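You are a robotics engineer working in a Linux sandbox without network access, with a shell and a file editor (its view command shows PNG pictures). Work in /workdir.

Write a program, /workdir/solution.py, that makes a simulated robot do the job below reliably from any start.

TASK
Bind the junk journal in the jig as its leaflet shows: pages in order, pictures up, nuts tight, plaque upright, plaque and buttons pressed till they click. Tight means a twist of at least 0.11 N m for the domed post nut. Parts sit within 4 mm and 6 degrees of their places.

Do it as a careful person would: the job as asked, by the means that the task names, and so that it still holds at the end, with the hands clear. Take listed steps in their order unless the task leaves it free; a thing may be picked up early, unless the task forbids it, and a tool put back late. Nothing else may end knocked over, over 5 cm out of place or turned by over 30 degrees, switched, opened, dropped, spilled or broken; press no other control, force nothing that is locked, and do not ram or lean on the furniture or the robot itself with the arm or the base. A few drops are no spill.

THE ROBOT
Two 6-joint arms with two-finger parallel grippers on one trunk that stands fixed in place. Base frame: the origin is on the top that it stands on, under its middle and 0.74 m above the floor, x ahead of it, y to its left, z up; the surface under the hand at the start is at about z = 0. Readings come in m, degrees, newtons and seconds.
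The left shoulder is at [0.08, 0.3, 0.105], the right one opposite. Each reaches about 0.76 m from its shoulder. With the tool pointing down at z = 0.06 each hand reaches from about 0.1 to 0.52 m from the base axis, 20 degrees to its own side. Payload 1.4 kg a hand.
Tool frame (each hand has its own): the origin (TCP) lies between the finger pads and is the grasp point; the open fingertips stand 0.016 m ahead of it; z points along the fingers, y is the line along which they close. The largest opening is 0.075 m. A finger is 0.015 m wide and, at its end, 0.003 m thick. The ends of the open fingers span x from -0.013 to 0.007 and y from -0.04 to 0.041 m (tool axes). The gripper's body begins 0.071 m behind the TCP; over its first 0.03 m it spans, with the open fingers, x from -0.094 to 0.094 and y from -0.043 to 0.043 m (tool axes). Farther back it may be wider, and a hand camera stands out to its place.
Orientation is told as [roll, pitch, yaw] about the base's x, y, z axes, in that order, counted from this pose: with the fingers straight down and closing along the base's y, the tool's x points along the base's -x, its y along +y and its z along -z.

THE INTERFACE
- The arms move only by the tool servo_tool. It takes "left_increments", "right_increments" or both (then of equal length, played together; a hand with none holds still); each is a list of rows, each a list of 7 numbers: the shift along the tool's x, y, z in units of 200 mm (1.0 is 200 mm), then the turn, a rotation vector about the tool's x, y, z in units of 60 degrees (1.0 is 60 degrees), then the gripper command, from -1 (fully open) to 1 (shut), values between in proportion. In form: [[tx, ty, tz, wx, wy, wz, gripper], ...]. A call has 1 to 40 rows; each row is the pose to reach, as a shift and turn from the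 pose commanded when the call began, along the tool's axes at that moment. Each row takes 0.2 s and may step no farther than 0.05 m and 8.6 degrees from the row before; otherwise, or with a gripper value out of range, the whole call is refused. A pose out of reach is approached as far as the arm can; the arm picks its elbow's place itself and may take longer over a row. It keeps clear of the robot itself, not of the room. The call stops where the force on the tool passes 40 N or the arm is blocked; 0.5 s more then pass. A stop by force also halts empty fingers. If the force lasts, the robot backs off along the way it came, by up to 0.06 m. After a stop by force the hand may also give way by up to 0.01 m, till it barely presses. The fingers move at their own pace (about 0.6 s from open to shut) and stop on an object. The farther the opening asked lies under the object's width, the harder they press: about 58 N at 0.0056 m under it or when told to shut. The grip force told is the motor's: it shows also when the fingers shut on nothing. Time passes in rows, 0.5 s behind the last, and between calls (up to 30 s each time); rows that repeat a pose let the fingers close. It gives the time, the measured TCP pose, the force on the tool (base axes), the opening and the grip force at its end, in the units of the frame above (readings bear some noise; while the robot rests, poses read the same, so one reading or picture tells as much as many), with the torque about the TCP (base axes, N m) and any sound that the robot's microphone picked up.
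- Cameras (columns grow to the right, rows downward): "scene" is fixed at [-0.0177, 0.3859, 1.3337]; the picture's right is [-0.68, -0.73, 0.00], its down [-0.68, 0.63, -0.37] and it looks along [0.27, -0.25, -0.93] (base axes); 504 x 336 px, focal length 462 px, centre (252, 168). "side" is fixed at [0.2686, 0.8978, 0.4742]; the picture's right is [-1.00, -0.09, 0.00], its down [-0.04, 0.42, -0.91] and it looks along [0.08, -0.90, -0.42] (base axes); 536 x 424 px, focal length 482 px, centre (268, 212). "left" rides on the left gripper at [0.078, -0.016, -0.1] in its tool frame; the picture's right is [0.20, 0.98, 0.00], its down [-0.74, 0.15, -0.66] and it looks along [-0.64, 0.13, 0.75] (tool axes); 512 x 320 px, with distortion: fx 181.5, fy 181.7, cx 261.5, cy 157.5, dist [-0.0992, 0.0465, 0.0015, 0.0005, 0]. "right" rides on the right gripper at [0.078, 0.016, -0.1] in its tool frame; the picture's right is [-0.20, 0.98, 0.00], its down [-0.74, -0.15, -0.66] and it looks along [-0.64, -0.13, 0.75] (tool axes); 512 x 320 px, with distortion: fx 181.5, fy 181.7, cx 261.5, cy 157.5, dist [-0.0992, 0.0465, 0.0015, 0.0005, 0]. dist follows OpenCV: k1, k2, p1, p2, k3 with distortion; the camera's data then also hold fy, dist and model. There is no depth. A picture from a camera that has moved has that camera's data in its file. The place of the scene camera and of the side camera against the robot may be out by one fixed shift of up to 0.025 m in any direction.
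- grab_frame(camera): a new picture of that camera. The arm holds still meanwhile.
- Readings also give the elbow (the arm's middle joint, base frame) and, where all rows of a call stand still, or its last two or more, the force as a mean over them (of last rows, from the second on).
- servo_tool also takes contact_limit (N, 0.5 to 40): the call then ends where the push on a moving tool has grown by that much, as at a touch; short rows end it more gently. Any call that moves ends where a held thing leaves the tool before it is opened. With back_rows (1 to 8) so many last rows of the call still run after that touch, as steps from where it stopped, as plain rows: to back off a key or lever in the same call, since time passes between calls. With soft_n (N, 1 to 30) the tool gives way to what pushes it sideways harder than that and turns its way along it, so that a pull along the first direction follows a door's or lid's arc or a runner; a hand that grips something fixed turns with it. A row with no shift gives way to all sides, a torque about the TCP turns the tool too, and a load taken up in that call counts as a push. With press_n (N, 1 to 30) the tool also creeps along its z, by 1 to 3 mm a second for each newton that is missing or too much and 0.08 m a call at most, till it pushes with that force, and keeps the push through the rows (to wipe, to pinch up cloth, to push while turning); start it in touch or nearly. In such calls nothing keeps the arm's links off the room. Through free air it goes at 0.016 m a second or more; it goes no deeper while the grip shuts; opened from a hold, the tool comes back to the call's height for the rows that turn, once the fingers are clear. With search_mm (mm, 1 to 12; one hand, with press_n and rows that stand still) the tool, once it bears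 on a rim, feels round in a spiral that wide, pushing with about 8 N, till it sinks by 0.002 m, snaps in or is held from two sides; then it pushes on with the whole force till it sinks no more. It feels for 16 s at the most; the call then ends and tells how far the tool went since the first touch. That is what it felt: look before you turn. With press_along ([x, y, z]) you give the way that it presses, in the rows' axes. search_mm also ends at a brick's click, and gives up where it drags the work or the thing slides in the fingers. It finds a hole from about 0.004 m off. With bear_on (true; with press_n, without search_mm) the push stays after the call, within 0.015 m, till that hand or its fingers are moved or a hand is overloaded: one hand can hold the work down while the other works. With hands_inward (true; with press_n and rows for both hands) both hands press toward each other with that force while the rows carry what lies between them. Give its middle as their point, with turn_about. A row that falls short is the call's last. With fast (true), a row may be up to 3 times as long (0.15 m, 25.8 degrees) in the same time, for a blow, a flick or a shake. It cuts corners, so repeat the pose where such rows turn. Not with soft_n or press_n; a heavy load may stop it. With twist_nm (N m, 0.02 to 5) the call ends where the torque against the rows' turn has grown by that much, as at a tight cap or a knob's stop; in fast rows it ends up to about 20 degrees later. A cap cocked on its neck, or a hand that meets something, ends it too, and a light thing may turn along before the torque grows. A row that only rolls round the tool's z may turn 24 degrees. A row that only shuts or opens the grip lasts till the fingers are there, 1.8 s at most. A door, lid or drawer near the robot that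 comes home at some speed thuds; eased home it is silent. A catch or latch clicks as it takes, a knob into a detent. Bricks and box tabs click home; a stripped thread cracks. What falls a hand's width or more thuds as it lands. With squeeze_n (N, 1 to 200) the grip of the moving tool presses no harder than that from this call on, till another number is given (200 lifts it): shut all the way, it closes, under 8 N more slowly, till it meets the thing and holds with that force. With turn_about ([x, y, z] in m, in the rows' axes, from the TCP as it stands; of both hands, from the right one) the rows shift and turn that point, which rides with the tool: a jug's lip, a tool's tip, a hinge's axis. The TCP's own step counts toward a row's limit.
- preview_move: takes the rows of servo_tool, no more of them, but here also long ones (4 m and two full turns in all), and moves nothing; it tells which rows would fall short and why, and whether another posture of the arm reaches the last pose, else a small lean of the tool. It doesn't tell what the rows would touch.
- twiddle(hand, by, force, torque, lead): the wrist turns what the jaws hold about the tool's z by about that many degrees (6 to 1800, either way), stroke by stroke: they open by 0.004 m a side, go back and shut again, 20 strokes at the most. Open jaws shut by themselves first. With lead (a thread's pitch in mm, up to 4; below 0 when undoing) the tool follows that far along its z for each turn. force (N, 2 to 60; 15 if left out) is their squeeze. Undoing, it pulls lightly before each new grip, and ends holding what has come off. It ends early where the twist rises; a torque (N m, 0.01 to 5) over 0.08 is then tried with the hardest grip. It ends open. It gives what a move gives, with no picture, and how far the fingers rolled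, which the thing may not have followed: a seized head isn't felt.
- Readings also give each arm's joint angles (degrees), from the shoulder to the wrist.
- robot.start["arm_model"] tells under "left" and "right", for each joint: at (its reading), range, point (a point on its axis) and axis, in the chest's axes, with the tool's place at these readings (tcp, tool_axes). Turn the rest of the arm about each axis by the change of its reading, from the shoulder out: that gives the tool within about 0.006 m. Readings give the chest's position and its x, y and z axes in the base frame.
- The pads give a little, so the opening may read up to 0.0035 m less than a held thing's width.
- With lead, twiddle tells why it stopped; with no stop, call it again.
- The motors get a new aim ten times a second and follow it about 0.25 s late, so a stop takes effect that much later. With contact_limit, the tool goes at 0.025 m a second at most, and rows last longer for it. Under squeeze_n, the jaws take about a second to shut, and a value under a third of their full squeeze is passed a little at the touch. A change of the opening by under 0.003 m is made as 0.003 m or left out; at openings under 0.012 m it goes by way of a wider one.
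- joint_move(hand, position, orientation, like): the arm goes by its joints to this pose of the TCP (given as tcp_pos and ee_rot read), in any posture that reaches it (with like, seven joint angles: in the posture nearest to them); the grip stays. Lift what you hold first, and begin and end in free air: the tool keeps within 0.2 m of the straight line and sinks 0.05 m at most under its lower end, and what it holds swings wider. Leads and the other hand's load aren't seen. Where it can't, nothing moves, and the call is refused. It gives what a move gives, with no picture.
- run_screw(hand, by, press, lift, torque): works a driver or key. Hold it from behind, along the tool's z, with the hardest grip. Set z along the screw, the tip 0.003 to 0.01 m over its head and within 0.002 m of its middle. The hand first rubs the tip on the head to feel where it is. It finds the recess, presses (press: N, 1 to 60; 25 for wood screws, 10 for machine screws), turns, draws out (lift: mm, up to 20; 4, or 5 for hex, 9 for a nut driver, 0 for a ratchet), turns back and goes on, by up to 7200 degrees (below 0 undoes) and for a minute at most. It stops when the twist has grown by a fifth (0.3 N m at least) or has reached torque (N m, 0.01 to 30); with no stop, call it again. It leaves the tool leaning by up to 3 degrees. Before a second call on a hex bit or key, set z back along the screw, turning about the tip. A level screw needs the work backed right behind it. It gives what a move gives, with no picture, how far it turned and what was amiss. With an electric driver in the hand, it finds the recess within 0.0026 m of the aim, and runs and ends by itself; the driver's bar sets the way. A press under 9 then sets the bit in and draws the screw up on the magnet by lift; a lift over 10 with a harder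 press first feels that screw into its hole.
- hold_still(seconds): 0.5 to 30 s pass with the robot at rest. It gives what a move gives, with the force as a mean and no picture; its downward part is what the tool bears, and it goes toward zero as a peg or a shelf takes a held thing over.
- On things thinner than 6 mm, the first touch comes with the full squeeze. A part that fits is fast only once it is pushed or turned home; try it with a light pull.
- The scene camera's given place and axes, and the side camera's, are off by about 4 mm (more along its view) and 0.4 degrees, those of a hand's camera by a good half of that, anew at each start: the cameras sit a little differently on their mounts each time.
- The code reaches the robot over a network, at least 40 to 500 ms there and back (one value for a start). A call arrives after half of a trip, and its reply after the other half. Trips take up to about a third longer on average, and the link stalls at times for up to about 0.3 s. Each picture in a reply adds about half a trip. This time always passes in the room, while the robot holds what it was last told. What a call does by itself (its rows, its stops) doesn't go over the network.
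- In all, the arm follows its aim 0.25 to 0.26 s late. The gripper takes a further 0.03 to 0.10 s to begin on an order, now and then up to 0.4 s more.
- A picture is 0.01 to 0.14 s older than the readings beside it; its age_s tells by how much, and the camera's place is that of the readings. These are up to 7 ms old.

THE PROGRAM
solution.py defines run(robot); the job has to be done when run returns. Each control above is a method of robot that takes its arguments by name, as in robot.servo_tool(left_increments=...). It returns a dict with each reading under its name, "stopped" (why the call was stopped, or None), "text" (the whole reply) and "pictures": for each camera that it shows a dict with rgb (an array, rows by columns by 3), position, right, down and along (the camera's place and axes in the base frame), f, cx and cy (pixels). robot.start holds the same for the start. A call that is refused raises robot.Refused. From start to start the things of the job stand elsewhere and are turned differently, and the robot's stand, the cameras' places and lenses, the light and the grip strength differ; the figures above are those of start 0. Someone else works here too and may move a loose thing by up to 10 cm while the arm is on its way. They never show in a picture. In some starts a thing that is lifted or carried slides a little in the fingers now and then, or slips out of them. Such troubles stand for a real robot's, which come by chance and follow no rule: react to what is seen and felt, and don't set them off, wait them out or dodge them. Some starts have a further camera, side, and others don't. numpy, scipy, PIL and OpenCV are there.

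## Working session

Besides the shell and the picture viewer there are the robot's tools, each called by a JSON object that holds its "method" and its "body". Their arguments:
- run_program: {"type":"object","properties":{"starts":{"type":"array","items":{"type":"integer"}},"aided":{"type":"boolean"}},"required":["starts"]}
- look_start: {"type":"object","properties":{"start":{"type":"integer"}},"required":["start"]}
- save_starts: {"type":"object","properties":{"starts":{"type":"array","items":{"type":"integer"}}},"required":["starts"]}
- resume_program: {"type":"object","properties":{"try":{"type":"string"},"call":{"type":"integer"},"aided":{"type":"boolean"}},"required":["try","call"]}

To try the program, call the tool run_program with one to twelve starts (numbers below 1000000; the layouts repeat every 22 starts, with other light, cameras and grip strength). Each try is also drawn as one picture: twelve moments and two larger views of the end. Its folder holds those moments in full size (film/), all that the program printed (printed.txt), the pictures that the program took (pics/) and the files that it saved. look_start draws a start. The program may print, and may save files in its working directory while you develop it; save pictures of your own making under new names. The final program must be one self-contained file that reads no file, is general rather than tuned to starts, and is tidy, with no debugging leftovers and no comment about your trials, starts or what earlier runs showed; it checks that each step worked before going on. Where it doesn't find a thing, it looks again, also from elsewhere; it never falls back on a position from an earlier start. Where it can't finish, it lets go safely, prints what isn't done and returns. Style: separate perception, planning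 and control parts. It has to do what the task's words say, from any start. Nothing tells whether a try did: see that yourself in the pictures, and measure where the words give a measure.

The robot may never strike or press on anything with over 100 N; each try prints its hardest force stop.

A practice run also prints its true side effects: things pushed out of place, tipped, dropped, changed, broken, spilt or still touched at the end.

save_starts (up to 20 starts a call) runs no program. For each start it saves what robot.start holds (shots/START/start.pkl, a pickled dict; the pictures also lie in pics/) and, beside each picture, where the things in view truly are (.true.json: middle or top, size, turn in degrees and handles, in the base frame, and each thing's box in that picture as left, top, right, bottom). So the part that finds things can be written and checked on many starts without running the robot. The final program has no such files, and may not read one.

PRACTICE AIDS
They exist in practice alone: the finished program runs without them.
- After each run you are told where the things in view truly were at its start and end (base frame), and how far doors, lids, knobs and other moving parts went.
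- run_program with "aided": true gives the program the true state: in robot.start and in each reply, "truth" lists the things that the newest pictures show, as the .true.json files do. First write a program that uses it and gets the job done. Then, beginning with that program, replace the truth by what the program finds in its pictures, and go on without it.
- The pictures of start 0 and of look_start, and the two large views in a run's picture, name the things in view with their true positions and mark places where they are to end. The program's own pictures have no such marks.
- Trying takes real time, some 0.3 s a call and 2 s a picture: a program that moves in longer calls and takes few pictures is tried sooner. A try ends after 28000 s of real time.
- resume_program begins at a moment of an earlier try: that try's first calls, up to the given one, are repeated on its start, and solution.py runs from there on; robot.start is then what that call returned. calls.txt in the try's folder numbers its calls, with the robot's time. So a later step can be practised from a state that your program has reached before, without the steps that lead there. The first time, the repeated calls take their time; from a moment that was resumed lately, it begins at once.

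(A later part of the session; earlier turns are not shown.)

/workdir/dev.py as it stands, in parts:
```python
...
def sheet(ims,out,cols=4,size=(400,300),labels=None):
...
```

View /workdir/v/a.png

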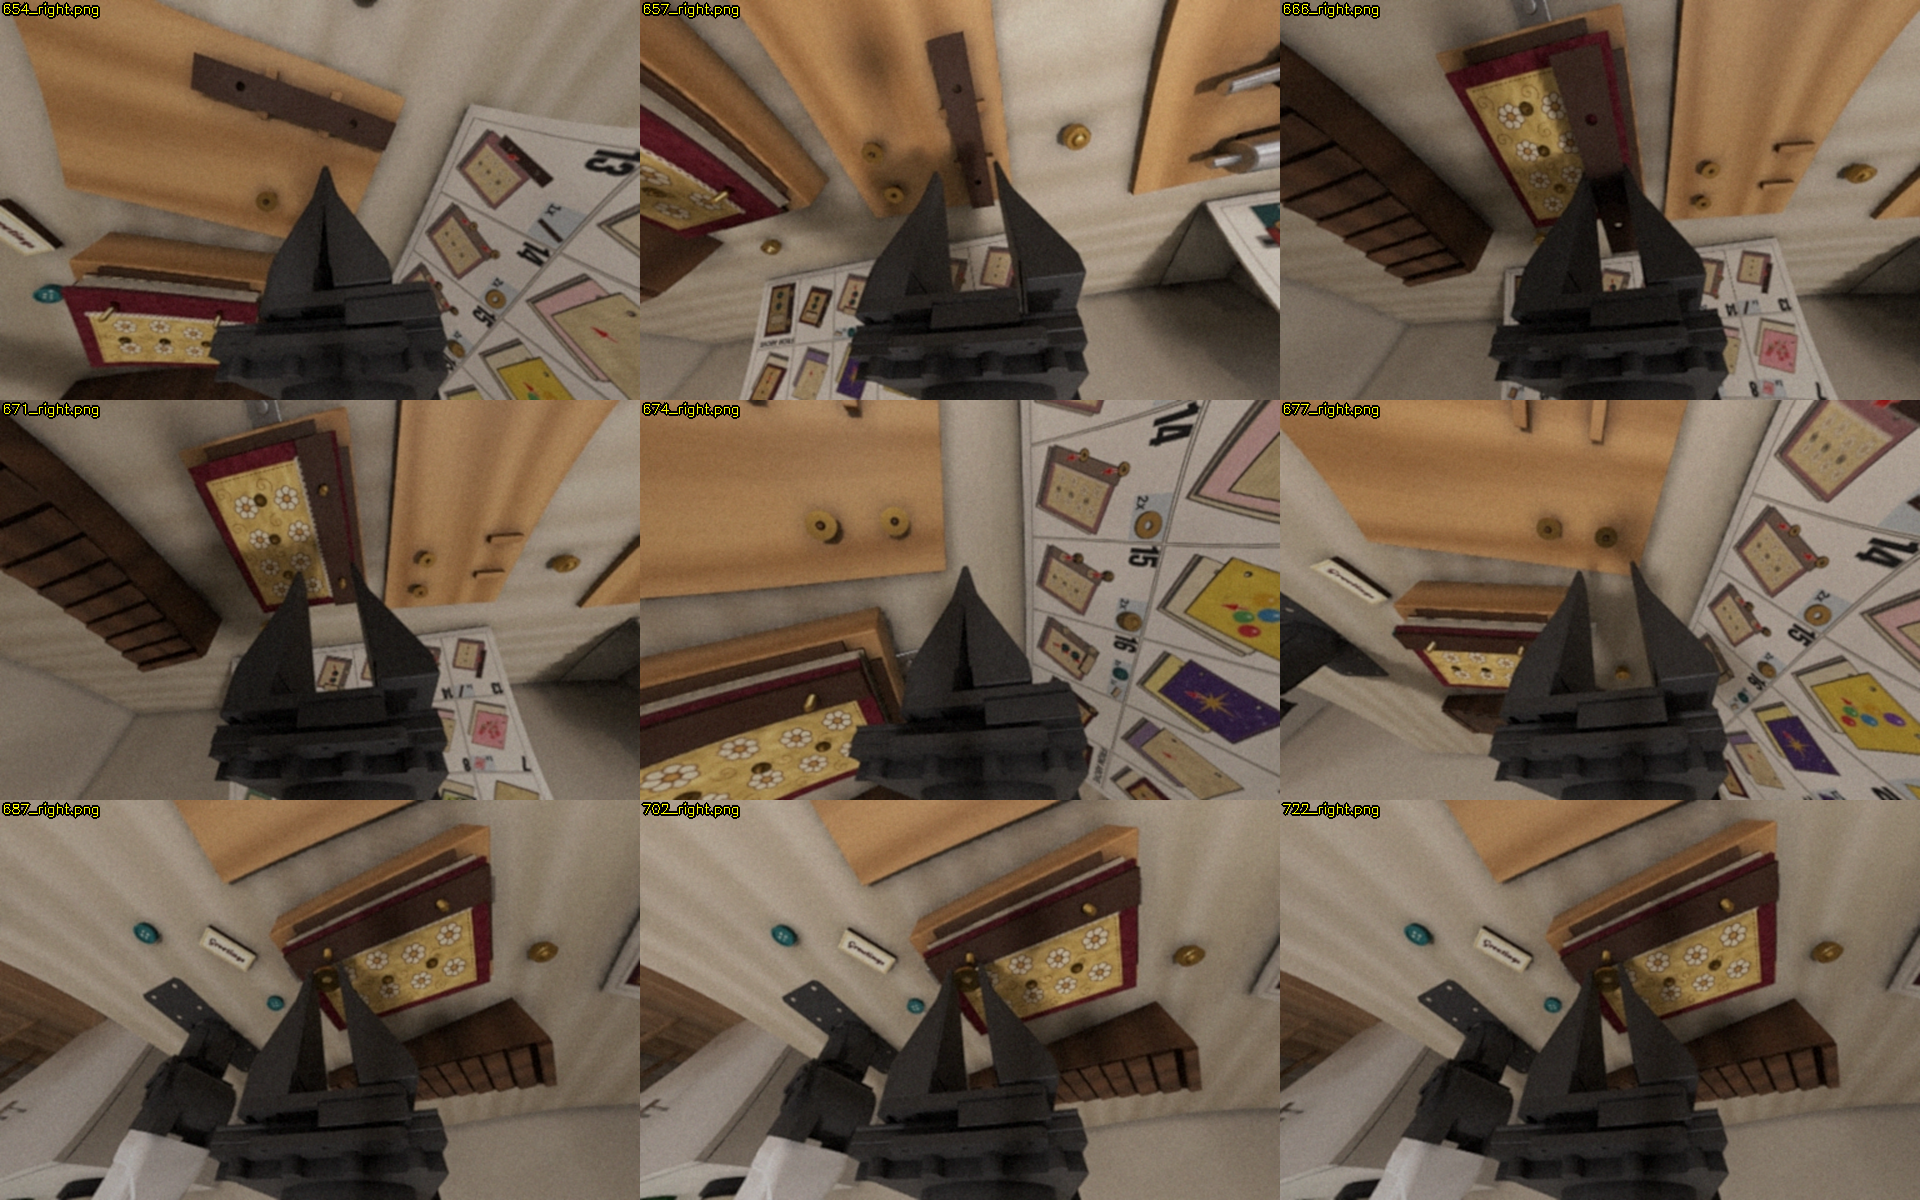

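```bash
cd /workdir && python - <<'E'
import cv2,dev,glob
fs=sorted(glob.glob('runs/043_start139/pics/*_right.png'))[-4:]
ims=[cv2.imread(f)[90:190,210:320] for f in fs]
dev.sheet([cv2.convertScaleAbs(i,alpha=2.2) for i in ims],'v/b.png',4,(495,450),[f.split('/')[-1] for f in fs])
E
cat src/c_things_small.py
```

```text
# =============================================================================
# Perception: the small parts, and all that is known of the bench
# =============================================================================

SEARCH_AREA = np.array([[-0.26, 0.215], [-0.22, 0.345]])
TRAY_SIZE = np.array([0.24, 0.15, 0.008])
CLAMP_SIZE = np.array([0.21, 0.022, 0.004])
TRAY_SEATS = [("strip", (0.045, 0.045, 0.016)), ("washer", (0.085, -0.035, 0.017)), ("washer", (0.04, -0.035, 0.017))]
PART_SIZES = {"strip": (0.142, 0.022, 0.004), "washer": (0.018, 0.018, 0.002), "nut": (0.02, 0.02, 0.0175),
              "button": (0.02, 0.02, 0.007), "plaque": (0.024, 0.052, 0.008)}
LOOKS = {"strip": "strip", "washer": "brass", "nut": "brass", "button": "button", "plaque": "plaque"}
PART_MATCH = 0.17
PART_COUNTS = {"strip": 1, "brass": 4, "button": 2, "plaque": 1}

# How dark the plaque's face is, by the millimetre, as it looks when upright.
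GREETINGS = np.array([[float(c) for c in row] for row in """
10000000000000000000000000000000000000000000011
10000000000000000000000000000000000000000000011
10000112110000000000000000111000000000000000011
10001234321000000000000111232100000000000000001
10012354432110000000111233343100100111111100001
10013553332222222222222576443222221233222211001
10014642123555555545655797664466643566656531001
10014653235677888789875786676688966888878741001
10013665556655798679864686676788866889878842001
10012478755543576456643565565666654799766631001
10001368633321233223322233333333322477533211001
10001466421110111111110111111111111465211100001
10001243210000000000000000000000001232100000001
10000111100000000000000000000000000111000000001
10000000000000000000000000000000000000000000001
10000000000000000000000000000000000000000000001
11000000000000000000000000000000000000000001111
""".split()], np.float32)[::-1, ::-1]


class Part(NamedTuple):
    """A small part and the pose of the middle of its underside."""
    kind: str
    T: np.ndarray


class Hint(NamedTuple):
    """Something on the table that looks like a part: what it looks like, how much so, and how good the view was."""
    look: str
    strength: float
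    T: np.ndarray
    quality: float


def part_shape(kind):
    size = PART_SIZES[kind]
    middle = size[2] / 2 * Z
    if kind == "strip":
        return [Block(middle, size, (80, 55, 48))] + [Round((x, 0, size[2]), 0.0057, 2e-5, UNKNOWN) for x in POSTS[:, 0]]
    if kind == "washer":
        return [Round(middle, size[0], size[2], (150, 120, 50), by_hue=True), Round(2 * middle, 0.0058, 2e-5, UNKNOWN)]
    if kind == "nut":
        return [Round(z * Z, diameter, height, (160, 115, 45), by_hue=True)
                for z, diameter, height in ((0.009, 0.02, 0.009), (0.00225, 0.013, 0.0045), (0.0148, 0.0085, 0.0026))]
    if kind == "button":
        return [Round(middle, size[0], size[2], (25, 100, 105), by_hue=True)]
    return [Block(middle, size, (75, 45, 35), (215, 205, 185))]


def is_round(kind):
    return PART_SIZES[kind][0] == PART_SIZES[kind][1]


def part_middle(part):
    return apply(part.T, PART_SIZES[part.kind][2] / 2 * Z)


def tilt_of(T):
    """Degrees by which the z axis is off the vertical."""
    return float(np.degrees(np.arccos(np.clip(T[2, 2], -1, 1))))


def tray_shape():
    return [Block(TRAY_SIZE[2] / 2 * Z, TRAY_SIZE, (205, 145, 85), by_hue=True)]


class Bench:
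    """What is known of the things on the table."""

    def __init__(self, jig):
        self.jig, self.rack, self.tray = jig, None, None
        self.leans = dict.fromkeys(range(len(SLOTS)), LEAN)
        self.laid, self.mounted, self.hints = [], [], []

    def sheet_in(self, slot):
        return self.rack @ slot_pose(slot, self.leans[slot])

    def solids(self):
        """Poses and shapes of the jig, the rack and the parts on the journal."""
        rack = [] if self.rack is None else [(self.rack, rack_shape(self.leans))]
        return [(self.jig, jig_shape(self.laid)), *rack, *((part.T, part_shape(part.kind)) for part in self.mounted)]

    def ground(self, points):
        """Height of what lies flat under the points: the table, the tray, the jig's clamps, or the journal in the jig."""
        def over(T, size):
            return (np.abs(apply(inverse(T), points)[..., :2]) < np.array(size[:2]) / 2).all(-1)

        low = [TRAY_SIZE[2] * over(self.tray, TRAY_SIZE), CLAMP_SIZE[2] * over(self.jig, CLAMP_SIZE)]
        high = [LINING * over(self.jig, JIG_SIZE), stack_top(self.laid) * over(self.jig, COVER_SIZE)]
        high += [(T[2, 3] + PART_SIZES[kind][2]) * over(T, PART_SIZES[kind]) for kind, T in self.mounted if kind == "strip"]
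        return np.maximum(np.max(low, 0), np.max(high, 0) * (points[..., 2] > JIG_SIZE[2] - 0.005))

    def forget(self, look, point, radius=0.013):
        self.hints = [hint for hint in self.hints if hint.look != look or norm((hint.T[:3, 3] - point)[:2]) > radius]

    def expect(self, part):
        """Notes that a part is known to lie there."""
        self.forget(LOOKS[part.kind], part_middle(part))
        place = level(pose(part_middle(part), part.T[:3, :3]), part.T[2, 3] + 0.008)
        self.hints.append(Hint(LOOKS[part.kind], 5.0, place, 9.0))

    def take_in(self, view):
        """Takes over the hints of a view, wherever it shows the table about as well as the earlier views did."""
        round_about = 0.011 * np.array([X, Y, -X, -Y]) + 0.003 * Z
        self.hints = [hint for hint in self.hints
                      if view_quality(view, self, hint.T[:3, 3] + round_about).min() < 0.7 * hint.quality]
        self.hints += [new for new in spot_parts(view, self)
                       if all(old.look != new.look or norm((old.T - new.T)[:2, 3]) > 0.013 for old in self.hints)]

    def tray_parts(self):
        return [Part(kind, self.tray @ pose(seat)) for kind, seat in TRAY_SEATS]

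    def likely_hints(self):
        """The strongest hints, as many of each look as there are parts still to be mounted."""
        left = Counter(PART_COUNTS) - Counter(LOOKS[part.kind] for part in self.mounted)
        ranked = sorted((hint for hint in self.hints if hint.strength > 1.3), key=lambda hint: -hint.strength)
        return [hint for look, count in left.items() for hint in [hint for hint in ranked if hint.look == look][:count]]


def find_bench(view):
    """The bench as a picture of the whole scene shows it, or None if the jig or the rack isn't seen well."""
    jig = find_on_table(view, jig_shape(), ((0.15, 0.45), (-0.36, 0.24)), [0], 3)
    note("scene jig", jig.T[:3, 3], jig.match)  #DBG
    if jig is None or jig.match < GOOD_MATCH - 0.03:
        return None
    x, y = jig.T[:2, 3]
    bench = Bench(flat_pose((x, y, 0), 0))
    rack = find_on_table(view, rack_shape(bench.leans), ((x - 0.1, x + 0.19), (y - 0.3, y - 0.16)), range(-30, 31, 6), 6)
    show(rack, "scene_rack", rack.T[:3, 3] * 1e3, yaw_of(rack.T))  #DBG
    if rack is None or rack.match < GOOD_MATCH - 0.03:
        return None
    bench.rack = level(rack.T)
    return bench


def blobs(measure, valid, points, step, threshold):
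    """Places where a measure stands out from its surroundings over the size of a small part, and by how many thresholds."""
    weight = valid.astype(np.float32)
    centre, surround = (cv2.GaussianBlur(measure * weight, (0, 0), blur) / (cv2.GaussianBlur(weight, (0, 0), blur) + 0.02)
                        for blur in (0.004 / step, 0.016 / step))
    rise = (centre - surround) * valid / threshold
    peaks = (rise == ndimage.maximum_filter(rise, int(0.02 / step))) & (rise > 1)
    return [(strength, pose(point)) for strength, point in zip(rise[peaks], points[peaks])]


def lettering(light, valid, points, step):
    """Poses at which the brightness of a plan looks roughly like the plaque's word."""
    size = int(0.052 / step) | 1
    light = cv2.GaussianBlur(light, (0, 0), 0.0008 / step) - cv2.GaussianBlur(light, (0, 0), 0.012 / step)
    best, yaws = np.zeros_like(light), np.zeros_like(light)
    for yaw in range(0, 360, 8):
        M = cv2.getRotationMatrix2D(np.array(GREETINGS.shape[::-1]) / 2 - 0.5, yaw, 0.001 / step)
        M[:, 2] += size // 2 + 0.5 - np.array(GREETINGS.shape[::-1]) / 2
        inside = np.float32(cv2.warpAffine(np.ones_like(GREETINGS), M, (size, size)) > 0.99)
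        word = -cv2.warpAffine(GREETINGS, M, (size, size))
        word = (word - word[inside > 0].mean()) * inside
        mean, square = (cv2.filter2D(image, -1, inside / inside.sum()) for image in (light, light ** 2))
        score = cv2.filter2D(light, -1, word / norm(word)) / np.sqrt((np.abs(square - mean ** 2) + 0.001) * inside.sum())
        yaws[score > best] = yaw
        best = np.maximum(best, score)
    best *= ndimage.minimum_filter(valid, int(0.016 / step))
    peaks = (best == ndimage.maximum_filter(best, int(0.04 / step))) & (best > 0.6)
    return [flat_pose(point, yaw) for point, yaw in zip(points[peaks], yaws[peaks])]


def word_match(view, face):
    """How well the plaque's word is seen on the x-y plane of `face`, leaving out all that a plain stripe would show too."""
    def detail(image):
        image = image - image.mean(-1, keepdims=True)
        return image - image.mean(-2, keepdims=True)

    light = cv2.GaussianBlur(tones(view.plan(face, (0.0101, 0.0261), 0.001)[0])[..., 0], (0, 0), 0.7)
    seen, word = detail(np.lib.stride_tricks.sliding_window_view(light, GREETINGS.shape)), -detail(GREETINGS)
    return float(((seen * word).sum((-1, -2)) / norm(word) / np.sqrt((seen ** 2 + 1e-4).sum((-1, -2)))).max())


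def read_plaque(view, face):
    """How well the word is seen, in thresholds, and the pose of the face turned so that the word reads right."""
    faces = [face @ flat_pose((0, 0, 0), yaw) for yaw in (0, 180)]
    return max(((word_match(view, each) / 0.6, each) for each in faces), key=lambda found: found[0])


def view_quality(view, bench, points):
    """How well the view shows these points near the table: 0 if hidden, 1 from 0.3 m straight above."""
    clear = cast(view.eye, points.reshape(-1, 3), bench.solids(), UNKNOWN)[1].reshape(points.shape[:-1]) > 1.0
    distance = np.linalg.norm(points - view.eye, axis=-1)
    return (clear & view.shows(points)) * 0.3 * (view.eye[2] - points[..., 2]) ** 2 / distance ** 3


def spot_parts(view, bench, on_journal=False, step=0.0015):
    """Hints of brass, of buttons and of the plaque on the table round the jig, or else on the journal."""
    base, area = (stack_top(bench.laid), np.outer(JIG_SIZE[:2], (-0.5, 0.5))) if on_journal else (0.0, SEARCH_AREA)
    image, _, points = view.plan(bench.jig @ pose((*area.mean(1), base + 0.01)), np.ptp(area, axis=1) / 2, step)
    valid = view_quality(view, bench, points) > 0.3
    if not valid.any():
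        return []
    light, warmth, green = np.moveaxis(tones(image), -1, 0)
    found = {"brass": blobs((green - 0.05 * warmth) * (warmth > 0), valid, points, step, 0.06),
             "button": blobs(green - warmth, valid, points, step, 0.35),
             "plaque": [read_plaque(view, face) for face in lettering(light, valid, points, step)]}
    if on_journal:
        found["brass"] += blobs(-light, valid, points, step, 0.15)
    hints = []
    for look, places in found.items():
        for strength, T in (place for place in places if place[0] > 1):
            ray = view.eye - T[:3, 3]
            raised = shifted(T, ray / ray[2] * (bench.ground(T[:3, 3]) - base))
            hints.append(Hint(look, strength, raised, float(view_quality(view, bench, T[None, :3, 3])[0])))
    return hints


def spot_strip(view, near):
    """Hints of the strip on the table round a point."""
    fit = find_on_table(view, part_shape("strip"), [(middle - 0.14, middle + 0.14) for middle in near[:2]], range(0, 180, 6), 6)
    return [Hint("strip", 1 + fit.match, level(fit.T, 0.008), 9.0)] if fit and fit.match > PART_MATCH else []


def resting(bench, kind, T):
    """The pose in which a part rests upright with its middle over T, or leans on an edge there."""
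    size, foot = np.array(PART_SIZES[kind]), np.array(list(itertools.product(np.linspace(-1, 1, 9), repeat=2)))
    if is_round(kind):
        foot = foot[np.linalg.norm(foot, axis=1) <= 1]
    foot = np.c_[foot * (0.005 if kind == "nut" else size[:2] / 2 - 0.0015), np.zeros(len(foot))]
    heights = bench.ground(apply(level(T, T[2, 3]), foot))
    if kind == "nut" or np.ptp(heights) == 0:
        return level(T, heights.max())
    height, *slope = linprog([1, 0, 0], -np.c_[np.ones(len(foot)), foot[:, :2]], -heights, bounds=[(0, 1), (-1, 1), (-1, 1)]).x
    R = rotation(np.cross(Z, [-slope[0], -slope[1], 1]) * np.sinc(np.arctan(norm(slope)) / np.pi) ** -1 / norm([*slope, 1]))
    return level(T, height + size[2] / 2) @ pose(R=R) @ pose(-size[2] / 2 * Z)


def stances(bench, kind, T):
    """The poses that a part may have if its middle is over T."""
    for seat in bench.tray_parts():
        if seat.kind == kind and norm((seat.T - T)[:2, 3]) < 0.008:
            return [level(T, seat.T[2, 3])]
    upright = resting(bench, kind, T)
    if kind != "nut":
        return [upright]
    lying = [flat_pose(0.01 * Z, yaw) @ pose(R=turn(Y, 90)) @ pose(-0.009 * Z) for yaw in range(0, 360, 30)]
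    return [upright] + [level(T, float(bench.ground(T[:3, 3]))) @ side for side in lying]


def surroundings(bench):
    return [*bench.solids(), (bench.tray, tray_shape())]


def refit_part(view, bench, part, shift, rise, tilt, yaw, tries=300):
    """Fits a lying part, given the doubts about its place, its height, its tilt and its yaw."""
    middle = PART_SIZES[part.kind][2] / 2 * Z
    yaw = 0 if is_round(part.kind) and tilt_of(part.T) < 1 else yaw
    loose = freedoms((shift, shift, rise), (tilt, tilt, yaw), part.T[:3, :3].T, middle)
    return Fit([view], part_shape(part.kind), part.T, loose, surroundings(bench), TABLE).search(tries, pixels=2.5)


def find_tray(view, bench):
    x, y = bench.jig[:2, 3]
    return find_on_table(view, tray_shape(), ((x - 0.15, x + 0.15), (y + 0.13, y + 0.28)), range(-42, 55, 6), 8)


def has_hole(view, washer):
    """Whether the middle of a round brass part is darker and less yellow than its rim, as it is on a washer."""
    face = washer @ pose(PART_SIZES["washer"][2] * Z)
    image, _, points = view.plan(face, (0.008, 0.008), 0.0005)
    radius = np.linalg.norm(points - face[:3, 3], axis=-1)
    light, _, green = tones(image)[radius < 0.002].mean(0) - np.median(tones(image)[np.abs(radius - 0.0065) < 0.001], axis=0)
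    return light < 0 and green < -0.065


def knurl_evidence(view, nut):
    """Above 0 where the stripes that a nut shows when it lies on its side run along the axis of this pose."""
    middle = part_middle(Part("nut", nut))
    facing = unit(view.eye - middle)
    across = unit(np.cross(nut[:3, 2], facing))
    image, _, points = view.plan(pose(middle, np.stack([across, np.cross(facing, across), facing], 1)), (0.008, 0.008), 0.0005)
    a, b = (slope[np.linalg.norm(points - middle, axis=-1) < 0.007] for slope in np.gradient(tones(image)[..., 0]))
    weight = 1 / (np.hypot(a, b) + 0.02)
    return float(weight @ (a * a - b * b) / (weight @ (a * a + b * b) + 1e-9)) - 0.33


def locate_lying(view, bench, kind, T):
    """The best fit of a part of that kind whose middle is near T."""
    fits = []
    for stance in stances(bench, kind, T):
        leans = kind != "nut" and (tilt_of(stance) > 1 or stance[2, 3] > LINING)
        fits.append(refit_part(view, bench, Part(kind, stance), 0.003, 0.002 if leans else 0.0005, 6 * leans, 8))
    return max(fits, key=lambda fit: fit.match + (0.25 * knurl_evidence(view, fit.T) if tilt_of(fit.T) > 70 else 0))


def identify(view, bench, kind, T):
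    """The part of that kind which the view shows near T, or None."""
    fit = locate_lying(view, bench, kind, T)
    show(fit, "lying_" + kind, round(tilt_of(fit.T)), fit.T[:3, 3] * 1e3)  #DBG
    part = Part(kind, fit.T)
    if fit.match < PART_MATCH:
        return None
    if LOOKS[kind] == "brass":
        washer = fit if kind == "washer" else locate_lying(view, bench, "washer", T)
        return part if (washer.match > PART_MATCH and has_hole(view, washer.T)) == (kind == "washer") else None
    if kind == "plaque":
        face = pose(PART_SIZES[kind][2] * Z)
        strength, top = read_plaque(view, part.T @ face)
        return Part(kind, top @ inverse(face)) if strength > 1.2 else None
    return part


def find_on_journal(view, bench, kind):
    """A part of that kind which has fallen on the journal, or None."""
    fixed = np.array([*apply(bench.jig, POSTS), *(part.T[:3, 3] for part in bench.mounted if part.kind != "strip")])
    hints = [hint for hint in spot_parts(view, bench, on_journal=True)
             if hint.look == LOOKS[kind] and np.linalg.norm((fixed - hint.T[:3, 3])[:, :2], axis=1).min() > 0.011]
    fits = [locate_lying(view, bench, kind, hint.T) for hint in hints]
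    for fit in fits: show(fit, "stray_" + kind, round(tilt_of(fit.T)), (fit.T - bench.jig)[:3, 3] * 1e3)  #DBG
    best = int(np.argmax([fit.match for fit in fits] + [PART_MATCH + 0.08]))
    return identify(view, bench, kind, hints[best].T) if best < len(fits) else None


def is_home(view, bench, part):
    """Whether the view shows the part on its seat."""
    jig = locate_jig(view, bench, around=[(part.T, part_shape(part.kind))])
    if jig.match > GOOD_MATCH - 0.08:
        view.T = bench.jig @ inverse(jig.T) @ view.T
    fit = refit_part(view, bench, part, 0.001, 0.0007, 0, 1.5)
    show(fit, "home_" + part.kind)  #DBG
    return fit.match > PART_MATCH - 0.02


def locate_in_hand(view, bench, part, tool, slip=0.0015):
    """Fits a held part, which may lie otherwise between the pads than thought, or have slid."""
    middle, yaw = PART_SIZES[part.kind][2] / 2 * Z, 0 if is_round(part.kind) else 0.7
    loose = freedoms((slip + 0.0005, 0.0015, slip / 2), (0.5, 1200 * slip, yaw), part.T[:3, :3].T @ tool[:3, :3], middle)
    return Fit([view], part_shape(part.kind), part.T, loose, surroundings(bench)).search(600, pixels=2.5)
```

View /workdir/v/b.png

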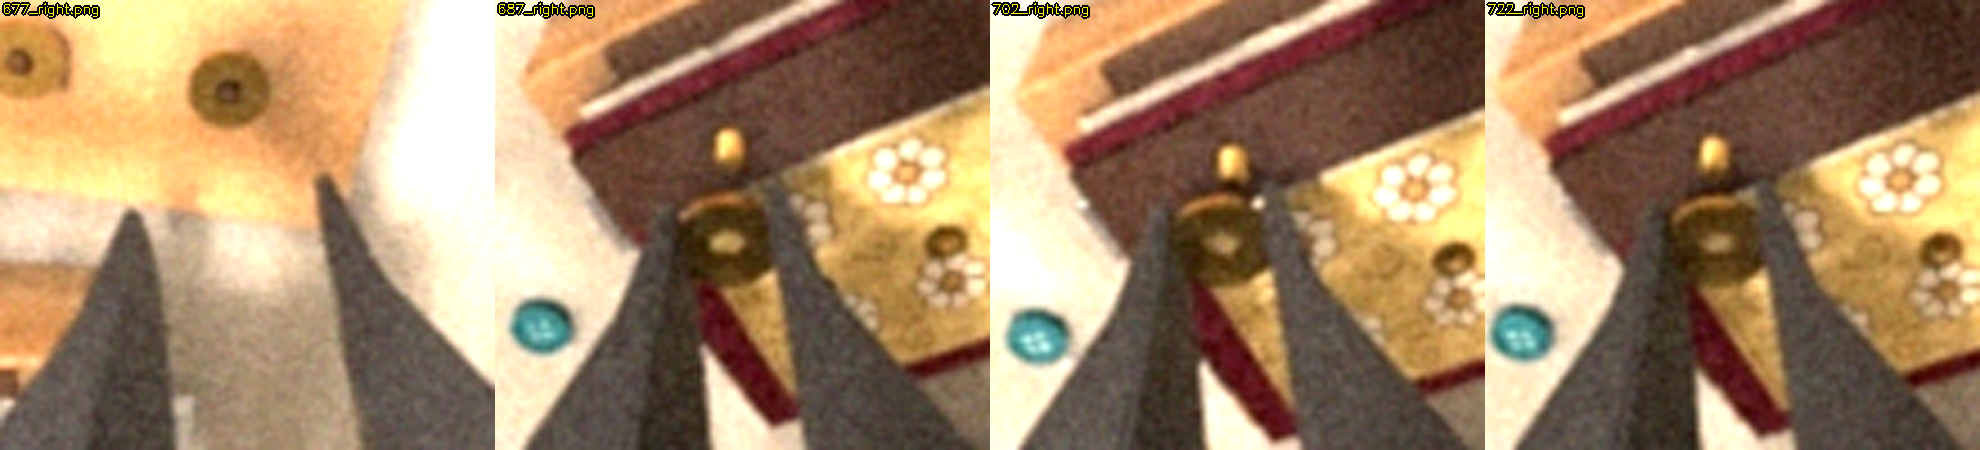

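```bash
cd /workdir && cat src/f_control.py src/g_task.py src/z_run.py; grep -n "POST_TOP\|^POSTS\|FINGER_REACH\b" src/a_geometry.py src/c_things.py src/d_planning.py | head
```

```text
# =============================================================================
# Control
# =============================================================================

FRICTION_LEAD = np.array([0.2, 0.33, 0.45, 0.4, 0.42, 0.4])
PARKED = np.array([0.0, -20.0, 100.0, 65.0, 90.0, 0.0])
RAISED = np.array([0.0, -35.0, 85.0, 80.0, 90.0, 0.0])
RESTS = np.array([[swing, *bend, 90.0, 0.0] for swing in range(-60, 61, 15)
                  for bend in (PARKED[1:4], (-45, 115, 75), RAISED[1:4], (-60, 130, 50))])
MOST_ROWS = 40


def persist(step, recover=lambda: None, times=4, troubles=(Trouble, ValueError)):
    """Does a step; after a trouble it recovers and does the step anew, up to that many times in all."""
    for _ in range(times - 1):
        try:
            return step()
        except troubles as trouble:
            print("again, because", trouble)
            note("AGAIN", trouble, "" if isinstance(trouble, Trouble) else __import__("traceback").format_exc())  #DBG
            recover()
    return step()


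class Lag:
    """Running estimate of how far (degrees) each joint stays behind its command, by sag and by friction."""

    def __init__(self):
        self.x, self.doubt = np.r_[np.zeros(6), FRICTION_LEAD], np.diag(np.repeat([0.15, 0.1], 6) ** 2)

    def at(self, heading):
        return self.x[:6] + self.x[6:] * heading

    def learn(self, error, heading, J, travelled):
        """One step of a Kalman filter; J is the arm's Jacobian, through which the scatter of its aim comes."""
        self.doubt += np.diag(np.repeat([0.08, 0.03], 6) ** 2) * min(travelled + 0.03, 1)
        scatter = np.linalg.solve(J, np.diag(np.repeat([0.0005, 0.002], 3)))
        H = np.c_[np.eye(6), np.diag(heading)]
        spread = H @ self.doubt @ H.T + scatter @ scatter.T + np.diag((0.08 + 0.4 * (1 - np.abs(heading))) ** 2)
        gain = self.doubt @ H.T @ np.linalg.inv(spread)
        self.x += gain @ np.clip(error, -2, 2)
        self.doubt -= gain @ H @ self.doubt


class Arm:
    """One arm. Its commands lead the wanted readings by what friction and sag hold back."""

    def __init__(self, rig, hand):
        self.rig, self.hand, self.width, self.load = rig, hand, MAX_OPENING, NO_BALLS
        self.read(rig.robot.start)
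        self.model = ArmModel(hand, inverse(forward(hand, self.q)) @ told_pose(rig.robot.start["pictures"][hand]))
        self.lag, self.empty_force = Lag(), 0.0
        self.lose_command()

    def read(self, reply):
        self.reply, self.q, self.opening = reply, joints_read(self.hand, reply), reply[self.hand + "_opening"]

    @property
    def tool(self):
        return self.model.tool(self.q)

    @property
    def carried(self):
        return np.vstack([hand_balls(self.hand, self.opening), self.load])

    def balls(self, with_load=True):
        return np.vstack(arm_balls(self.model, self.q, self.carried if with_load else hand_balls(self.hand, self.opening)))

    @property
    def holding(self):
        """Shut on even a thin card, the fingers press harder than when they are shut on nothing."""
        force = self.reply[self.hand + "_gripper_force"]
        return force > (4 if self.opening > 0.002 else self.empty_force + 7)

    def check_load(self):
        if len(self.load) and not self.holding:
            raise Trouble(f"the {self.hand} hand has lost what it held")

    def feel_empty(self):
        self.grip(0.0)
        self.grip(0.0)
        self.empty_force = self.reply[self.hand + "_gripper_force"]

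    def lose_command(self):
        """After a stop the commanded pose is known only roughly."""
        self.goal, self.heading, self.command, self.in_step = self.q, np.zeros(6), forward(self.hand, self.q), False

    def get_in_step(self):
        """Makes the pose as it reads the commanded one, if the robot allows it there; for free air only."""
        if not self.in_step:
            self.lose_command()
            with suppress(Trouble):
                self.rig.call("joint_move", hand=self.hand, position=list(self.reply[self.hand + "_tcp_pos"]),
                              orientation=list(self.reply[self.hand + "_ee_rot"]))
                self.in_step = True

    def aim(self, q):
        self.heading = np.clip(self.heading + (q - self.goal) / 0.15, -1, 1)
        self.goal = q
        return forward(self.hand, q + self.lag.at(self.heading))

    def send(self, aims, **options):
        """Plays commanded poses and returns why the call stopped, if it did."""
        steps = [difference(self.command, T) for T in aims]
        rows = [[*(d[:3] / 0.2).tolist(), *(np.degrees(d[3:]) / 60).tolist(), 1 - 2 * self.width / MAX_OPENING] for d in steps]
        self.command = aims[-1]
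        reply = self.rig.call("servo_tool", **{self.hand + "_increments": rows}, **options)
        stopped = reply["stopped"] or ("out of reach" if "out of reach" in reply["text"] else None)
        if stopped:
            self.lose_command()
        return stopped

    def follow(self, postures, free=True, **options):
        """Goes through the postures, one a row, and learns from the error that is left in free air."""
        before, aims = self.q, [self.command]
        for q in postures:
            origin = aims[-1]
            d = difference(origin, self.aim(q))
            count = int(max(norm(d[:3]) / 0.048, np.degrees(norm(d[3:])) / 8.3)) + 1
            aims += [origin @ nudge(d * n / count) for n in range(1, count + 1)]
        for n in range(1, len(aims), MOST_ROWS):
            stopped = self.send(aims[n:n + MOST_ROWS], **options)
            if stopped:
                raise Stop(f"the {self.hand} arm was stopped: {stopped}")
        note("move", self.hand[0], len(postures), "q", self.q.round(0), "err", (self.goal - self.q).round(2), "hd", self.heading.round(1), "mm", (1e3 * (self.model.tool(self.goal) - self.tool)[:3, 3]).round(1), self.lag.x.round(2))  #DBG
        if free and self.in_step and norm(self.shortfall) < 0.012:
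            self.lag.learn(self.goal - self.q, self.heading, jacobian(self.hand, self.q), effort(before, self.q))

    def tour(self, postures):
        """Follows postures through free air; when it is stopped, it goes a little way back along them."""
        way = np.vstack([self.goal, postures])
        try:
            self.follow(postures)
        except Stop:
            with suppress(Stop):
                self.follow(way[:np.argmin(effort(way, self.q))][:-4:-1], free=False)
            raise

    @property
    def shortfall(self):
        """The way from where the tool is to where it was sent."""
        return (self.model.tool(self.goal) - self.tool)[:3, 3]

    def glide(self, *poses, step=0.008, free=True):
        """Moves the tool along straight lines through the poses."""
        postures = self.goal[None]
        for T in poses:
            postures = np.vstack([postures, straight_way(self.model, postures[-1], T, step)])
            if joint_room(postures[1:]).min() < min(0, joint_room(self.goal) - 0.5):
                raise Trouble(f"the {self.hand} arm can't go straight there")
        self.follow(postures[1:], free)

    def withdraw(self, distance, space=None):
        """Draws the hand back along its fingers as far as the joints allow, and the space if one is given."""
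        postures = straight_way(self.model, self.goal, backed(self.tool, distance), 0.007)
        able = joint_room(postures) > 0
        if space:
            able &= space.clearance(postures) > min(space.clearance(self.q[None])[0] - 0.003, 0.008)
        if able[0]:
            self.follow(postures[np.minimum.accumulate(able)], free=space is None)

    def rise(self, swing):
        """Lifts the hand high above all that may stand on the table, and then swings the arm to that angle."""
        self.get_in_step()
        lifted = np.r_[self.q[0], max(self.q[1] - 25, RAISED[1]), self.q[2:]]
        way = [self.q, lifted, np.r_[self.q[0], RAISED[1:]], np.r_[swing, RAISED[1:]]]
        self.follow(Space(self.model, self.carried, []).paced(way))

    def grip(self, width):
        self.width = float(width)
        self.send([self.command] * 2)

    def push(self, rest, point, force):
        """From the posture `rest`, bears straight down on a point with about that force."""
        with suppress(Stop):
            self.follow(np.linspace(self.goal, pressing(self.hand, rest, point, force), 4)[1:], free=False)

    def twist(self, postures, torque):
        """Turns what is held through the postures; tells whether it bore that torque before their end."""
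        try:
            self.follow(postures, free=False, twist_nm=torque)
        except Stop as stop:
            return "torque" in str(stop)
        return False

    def look(self, fine=False):
        """A picture from the hand; `fine` counts only the slender ends of the fingers as hiding things."""
        picture = self.rig.picture(self.hand)
        self.q = joints_for(self.hand, told_pose(picture) @ inverse(self.model.told_mount))
        balls = self.rig.balls()
        if fine:
            fingers = placed(self.tool, fine_hand_balls(self.hand, self.opening))
            balls = np.vstack([self.rig.arms[other(self.hand)].balls(), fingers])
        return View(picture, self.tool @ self.model.mount, balls)


class Rig:
    """The robot with both of its arms."""

    def __init__(self, robot):
        self.robot, self.sounds = robot, []
        self.arms = {hand: Arm(self, hand) for hand in HANDS}
        self.models = {hand: arm.model for hand, arm in self.arms.items()}

    def call(self, name, **arguments):
        try:
            reply = getattr(self.robot, name)(**arguments)
        except self.robot.Refused as refusal:
            for arm in self.arms.values():
                arm.lose_command()
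            raise Trouble(f"{name} was refused: {refusal}") from refusal
        for arm in self.arms.values():
            arm.read(reply)
        self.sounds += [line for line in reply["text"].splitlines() if line.startswith("heard")]
        return reply

    def heard(self, *sounds):
        return any(sound in line for line in self.sounds for sound in sounds)

    def picture(self, camera):
        return self.robot.grab_frame(camera=camera)["pictures"][camera]

    def balls(self):
        return np.vstack([arm.balls(with_load=False) for arm in self.arms.values()])

    def scene(self, picture=None):
        picture = picture or self.picture("scene")
        return View(picture, told_pose(picture), self.balls())

    def space(self, arm, boxes):
        return Space(arm.model, arm.carried, boxes, self.arms[other(arm.hand)].balls())

    def travel(self, arm, q, boxes, make_way=True):
        """Takes an arm to a posture round all obstacles; if allowed, the other arm goes out of the way."""
        def go():
            arm.get_in_step()
            if make_way:
                self.make_way(arm, q[None], boxes)
            try:
                way = self.space(arm, boxes).route(arm.goal, q)
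            except Trouble:
                if not make_way:
                    raise
                self.make_way(arm, np.linspace(arm.goal, q, 6), boxes, 0.12)
                way = self.space(arm, boxes).route(arm.goal, q)
            arm.tour(self.space(arm, boxes).paced(way))

        if not joint_room(q) > 0:
            raise Trouble(f"the place is out of the {arm.hand} arm's reach")
        persist(go, arm.check_load, 3, Stop)

    def make_way(self, arm, postures, boxes, gap=0.055):
        """Puts the other arm to rest elsewhere if it is nearer than `gap` to this arm in one of the postures."""
        idle = self.arms[other(arm.hand)]
        swept = np.concatenate(arm_balls(arm.model, postures, arm.carried), -2).reshape(-1, 4)
        if ball_gap(idle.balls(), swept) < gap:
            room = np.minimum(Space(idle.model, idle.carried, [], swept).gaps(RESTS)[:, -1], gap + 0.05)
            clearance = np.minimum(self.space(idle, boxes).clearance(RESTS), 0.04)
            self.travel(idle, RESTS[np.argmax(room + 5 * clearance - 0.02 * effort(RESTS, PARKED))], boxes, False)
# =============================================================================
# The job: getting to know the bench
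# =============================================================================


class Workplace:
    """The robot at the bench: finds the jig and the rack, and learns from the jig how the arms truly stand."""

    def __init__(self, robot):
        self.rig = Rig(robot)
        self.arms, self.bench = self.rig.arms, None

    def travel(self, arm, q, make_way=True, **boxes):
        self.rig.travel(arm, q, obstacles(self.bench, **boxes), make_way)

    def make_way(self, arm, poses):
        self.rig.make_way(arm, arm.model.joints(np.array(poses)), obstacles(self.bench))

    def back_off(self, arm):
        """Draws a hand back from whatever it is at, as far as there is room."""
        with suppress(Stop):
            arm.withdraw(STAND_OFF, self.rig.space(arm, obstacles(self.bench, open_rack=True)))
        arm.get_in_step()

    def look_from(self, arm, sights, near=None, shun=(), **boxes):
        """A picture with one of the sights, from near the posture `near` and unlike those in `shun`."""
        tried = list(shun)

        def look():
            space = self.rig.space(arm, obstacles(self.bench))
            tried.append(best_viewpoint(space, arm.q if near is None else near, sights, tried, len(tried)))
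            self.travel(arm, tried[-1], make_way=False, **boxes)
            return arm.look()

        return persist(look, times=3)

    def survey(self):
        self.bench = self.overlook()
        for arm in self.arms.values():
            self.travel(arm, PARKED, make_way=False)
            arm.feel_empty()
        for arm in self.arms.values():
            persist(lambda: self.calibrate(arm), times=2)
            self.travel(arm, PARKED)
        self.find_rack()

    def overlook(self):
        """Finds the jig and the rack from above; the arms go up and aside if they may be hiding them."""
        bench = find_bench(self.rig.scene(self.rig.robot.start["pictures"]["scene"]))
        for swings in ((-50, 0), (20, 0), (-70, 30)):
            if bench is None:
                for arm, swing in zip(self.arms.values(), swings):
                    arm.rise(swing)
                bench = find_bench(self.rig.scene())
        if bench is None:
            raise Trouble("the jig and the rack were not found")
        return bench

    def find_rack(self):
        """Looks down on the rack, and searches round its last place if it isn't there."""
        bench, points, visited = self.bench, rack_points(self.bench), []
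        for n in range(4):
            arm = self.arms["left" if n == 2 else "right"]
            sights = [Sight(points, side * bench.rack[:3, 1] + 1.5 * Z, 25, (0.22 + 0.02 * n, 0.33)) for side in (-1, 1)]
            view = self.look_from(arm, sights, shun=visited)
            visited.append(arm.q)
            fit, leans = search_rack(view, bench)
            show(fit, "findrack", leans)  #DBG
            if fit.match > GOOD_MATCH:
                bench.rack, bench.leans = level(fit.T), leans
                return
        raise Trouble("the rack was not found")

    def calibrate(self, arm):
        visited = []
        for n, bearing in enumerate((0, 180, 240, 300, 0, 60, 120)):
            towards = Z + min(n, 0.7) * turn(Z, bearing) @ X
            sight = Sight(jig_points(self.bench), towards, 35, (0.24, 0.3) if n < 2 else (0.16, 0.25))
            view = self.look_from(arm, [sight], shun=visited)
            visited.append(arm.q)
            known = len(arm.model.sightings)
            fit = locate_jig(view, self.bench, *((0.015, 3) if known == 0 else (0.006, 2) if known < 4 else (0.003, 1)))
            show(fit, "cal", arm.hand)  #DBG
            if fit.match > GOOD_MATCH:
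                if not any(model.sightings for model in self.rig.models.values()):
                    shift = (fit.T - self.bench.jig)[:3, 3] * [1, 1, 0]
                    self.bench.jig, self.bench.rack = shifted(self.bench.jig, shift), shifted(self.bench.rack, shift)
                self.learn(arm, view, fit)
        if len(arm.model.sightings) < 5:
            raise Trouble(f"the {arm.hand} hand's camera doesn't see the jig well")

    def learn(self, arm, view, fit):
        """Corrects the view and the arm's model by a fit of the jig."""
        view.T = self.bench.jig @ inverse(fit.T) @ view.T
        arm.model.learn(arm.q, view.T, self.bench.jig)
        note("learnt", arm.hand, "left over", np.round(apart(view.T, arm.tool @ arm.model.mount), 4), "zero", arm.model.zero.round(1), "seat", (arm.model.mount - arm.model.told_mount)[:3, 3].round(4))  #DBG

    def clear(self):
        """Puts down whatever a hand still holds, and takes both hands away from the work."""
        for arm in sorted(self.arms.values(), key=lambda arm: len(arm.load)):
            try:
                if len(arm.load):
                    self.travel(arm, plan_put_away(Space(arm.model, arm.carried, obstacles(self.bench)), self.bench, arm.load))
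                    arm.grip(arm.opening + 0.02)
                    arm.load = NO_BALLS
                    self.back_off(arm)
                self.travel(arm, PARKED)
            except Trouble as trouble:
                print(f"the {arm.hand} arm stays where it is:", trouble)
def run(robot):
    """Does the whole job, or as much of it as can be done, and leaves the hands clear."""
    place = Workplace(robot)
    to_do = [f"{name} sheet" for name in LEAFLET_ORDER] + [kind for kind, _ in PART_ORDER]
    try:
        place.survey()
        for name in LEAFLET_ORDER:
            DEV["checkpoint"](place, f"s{len(place.bench.laid)}")  #DBG
            Sheet(place, name).bind()
            del to_do[0]
        DEV["checkpoint"](place, "s11")  #DBG
        lookout = Lookout(place)
        lookout.find_tray()
        for kind, spot in PART_ORDER:
            DEV["checkpoint"](lookout, f"p{len(place.bench.mounted)}")  #DBG
            Piece(place, lookout, kind, spot).mount()
            del to_do[0]
        print("The journal is bound.")
    except (Trouble, Missing, ValueError) as trouble:
        note("GAVE UP", __import__("traceback").format_exc())  #DBG
        print(f"Not done: {', '.join(to_do)}; {trouble}.")
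    if place.bench:
        place.clear()
src/a_geometry.py:149:FINGER_REACH = 0.016
src/c_things.py:12:LINING, POST_TOP, POST_DIAMETER = 0.044, 0.071, 0.0045
src/c_things.py:13:POSTS = np.array([[-0.04, 0.038, 0.0], [0.04, 0.038, 0.0]])
src/c_things.py:78:    return Round(post + (POST_TOP + top) / 2 * Z, POST_DIAMETER, POST_TOP - top, BRASS)
```

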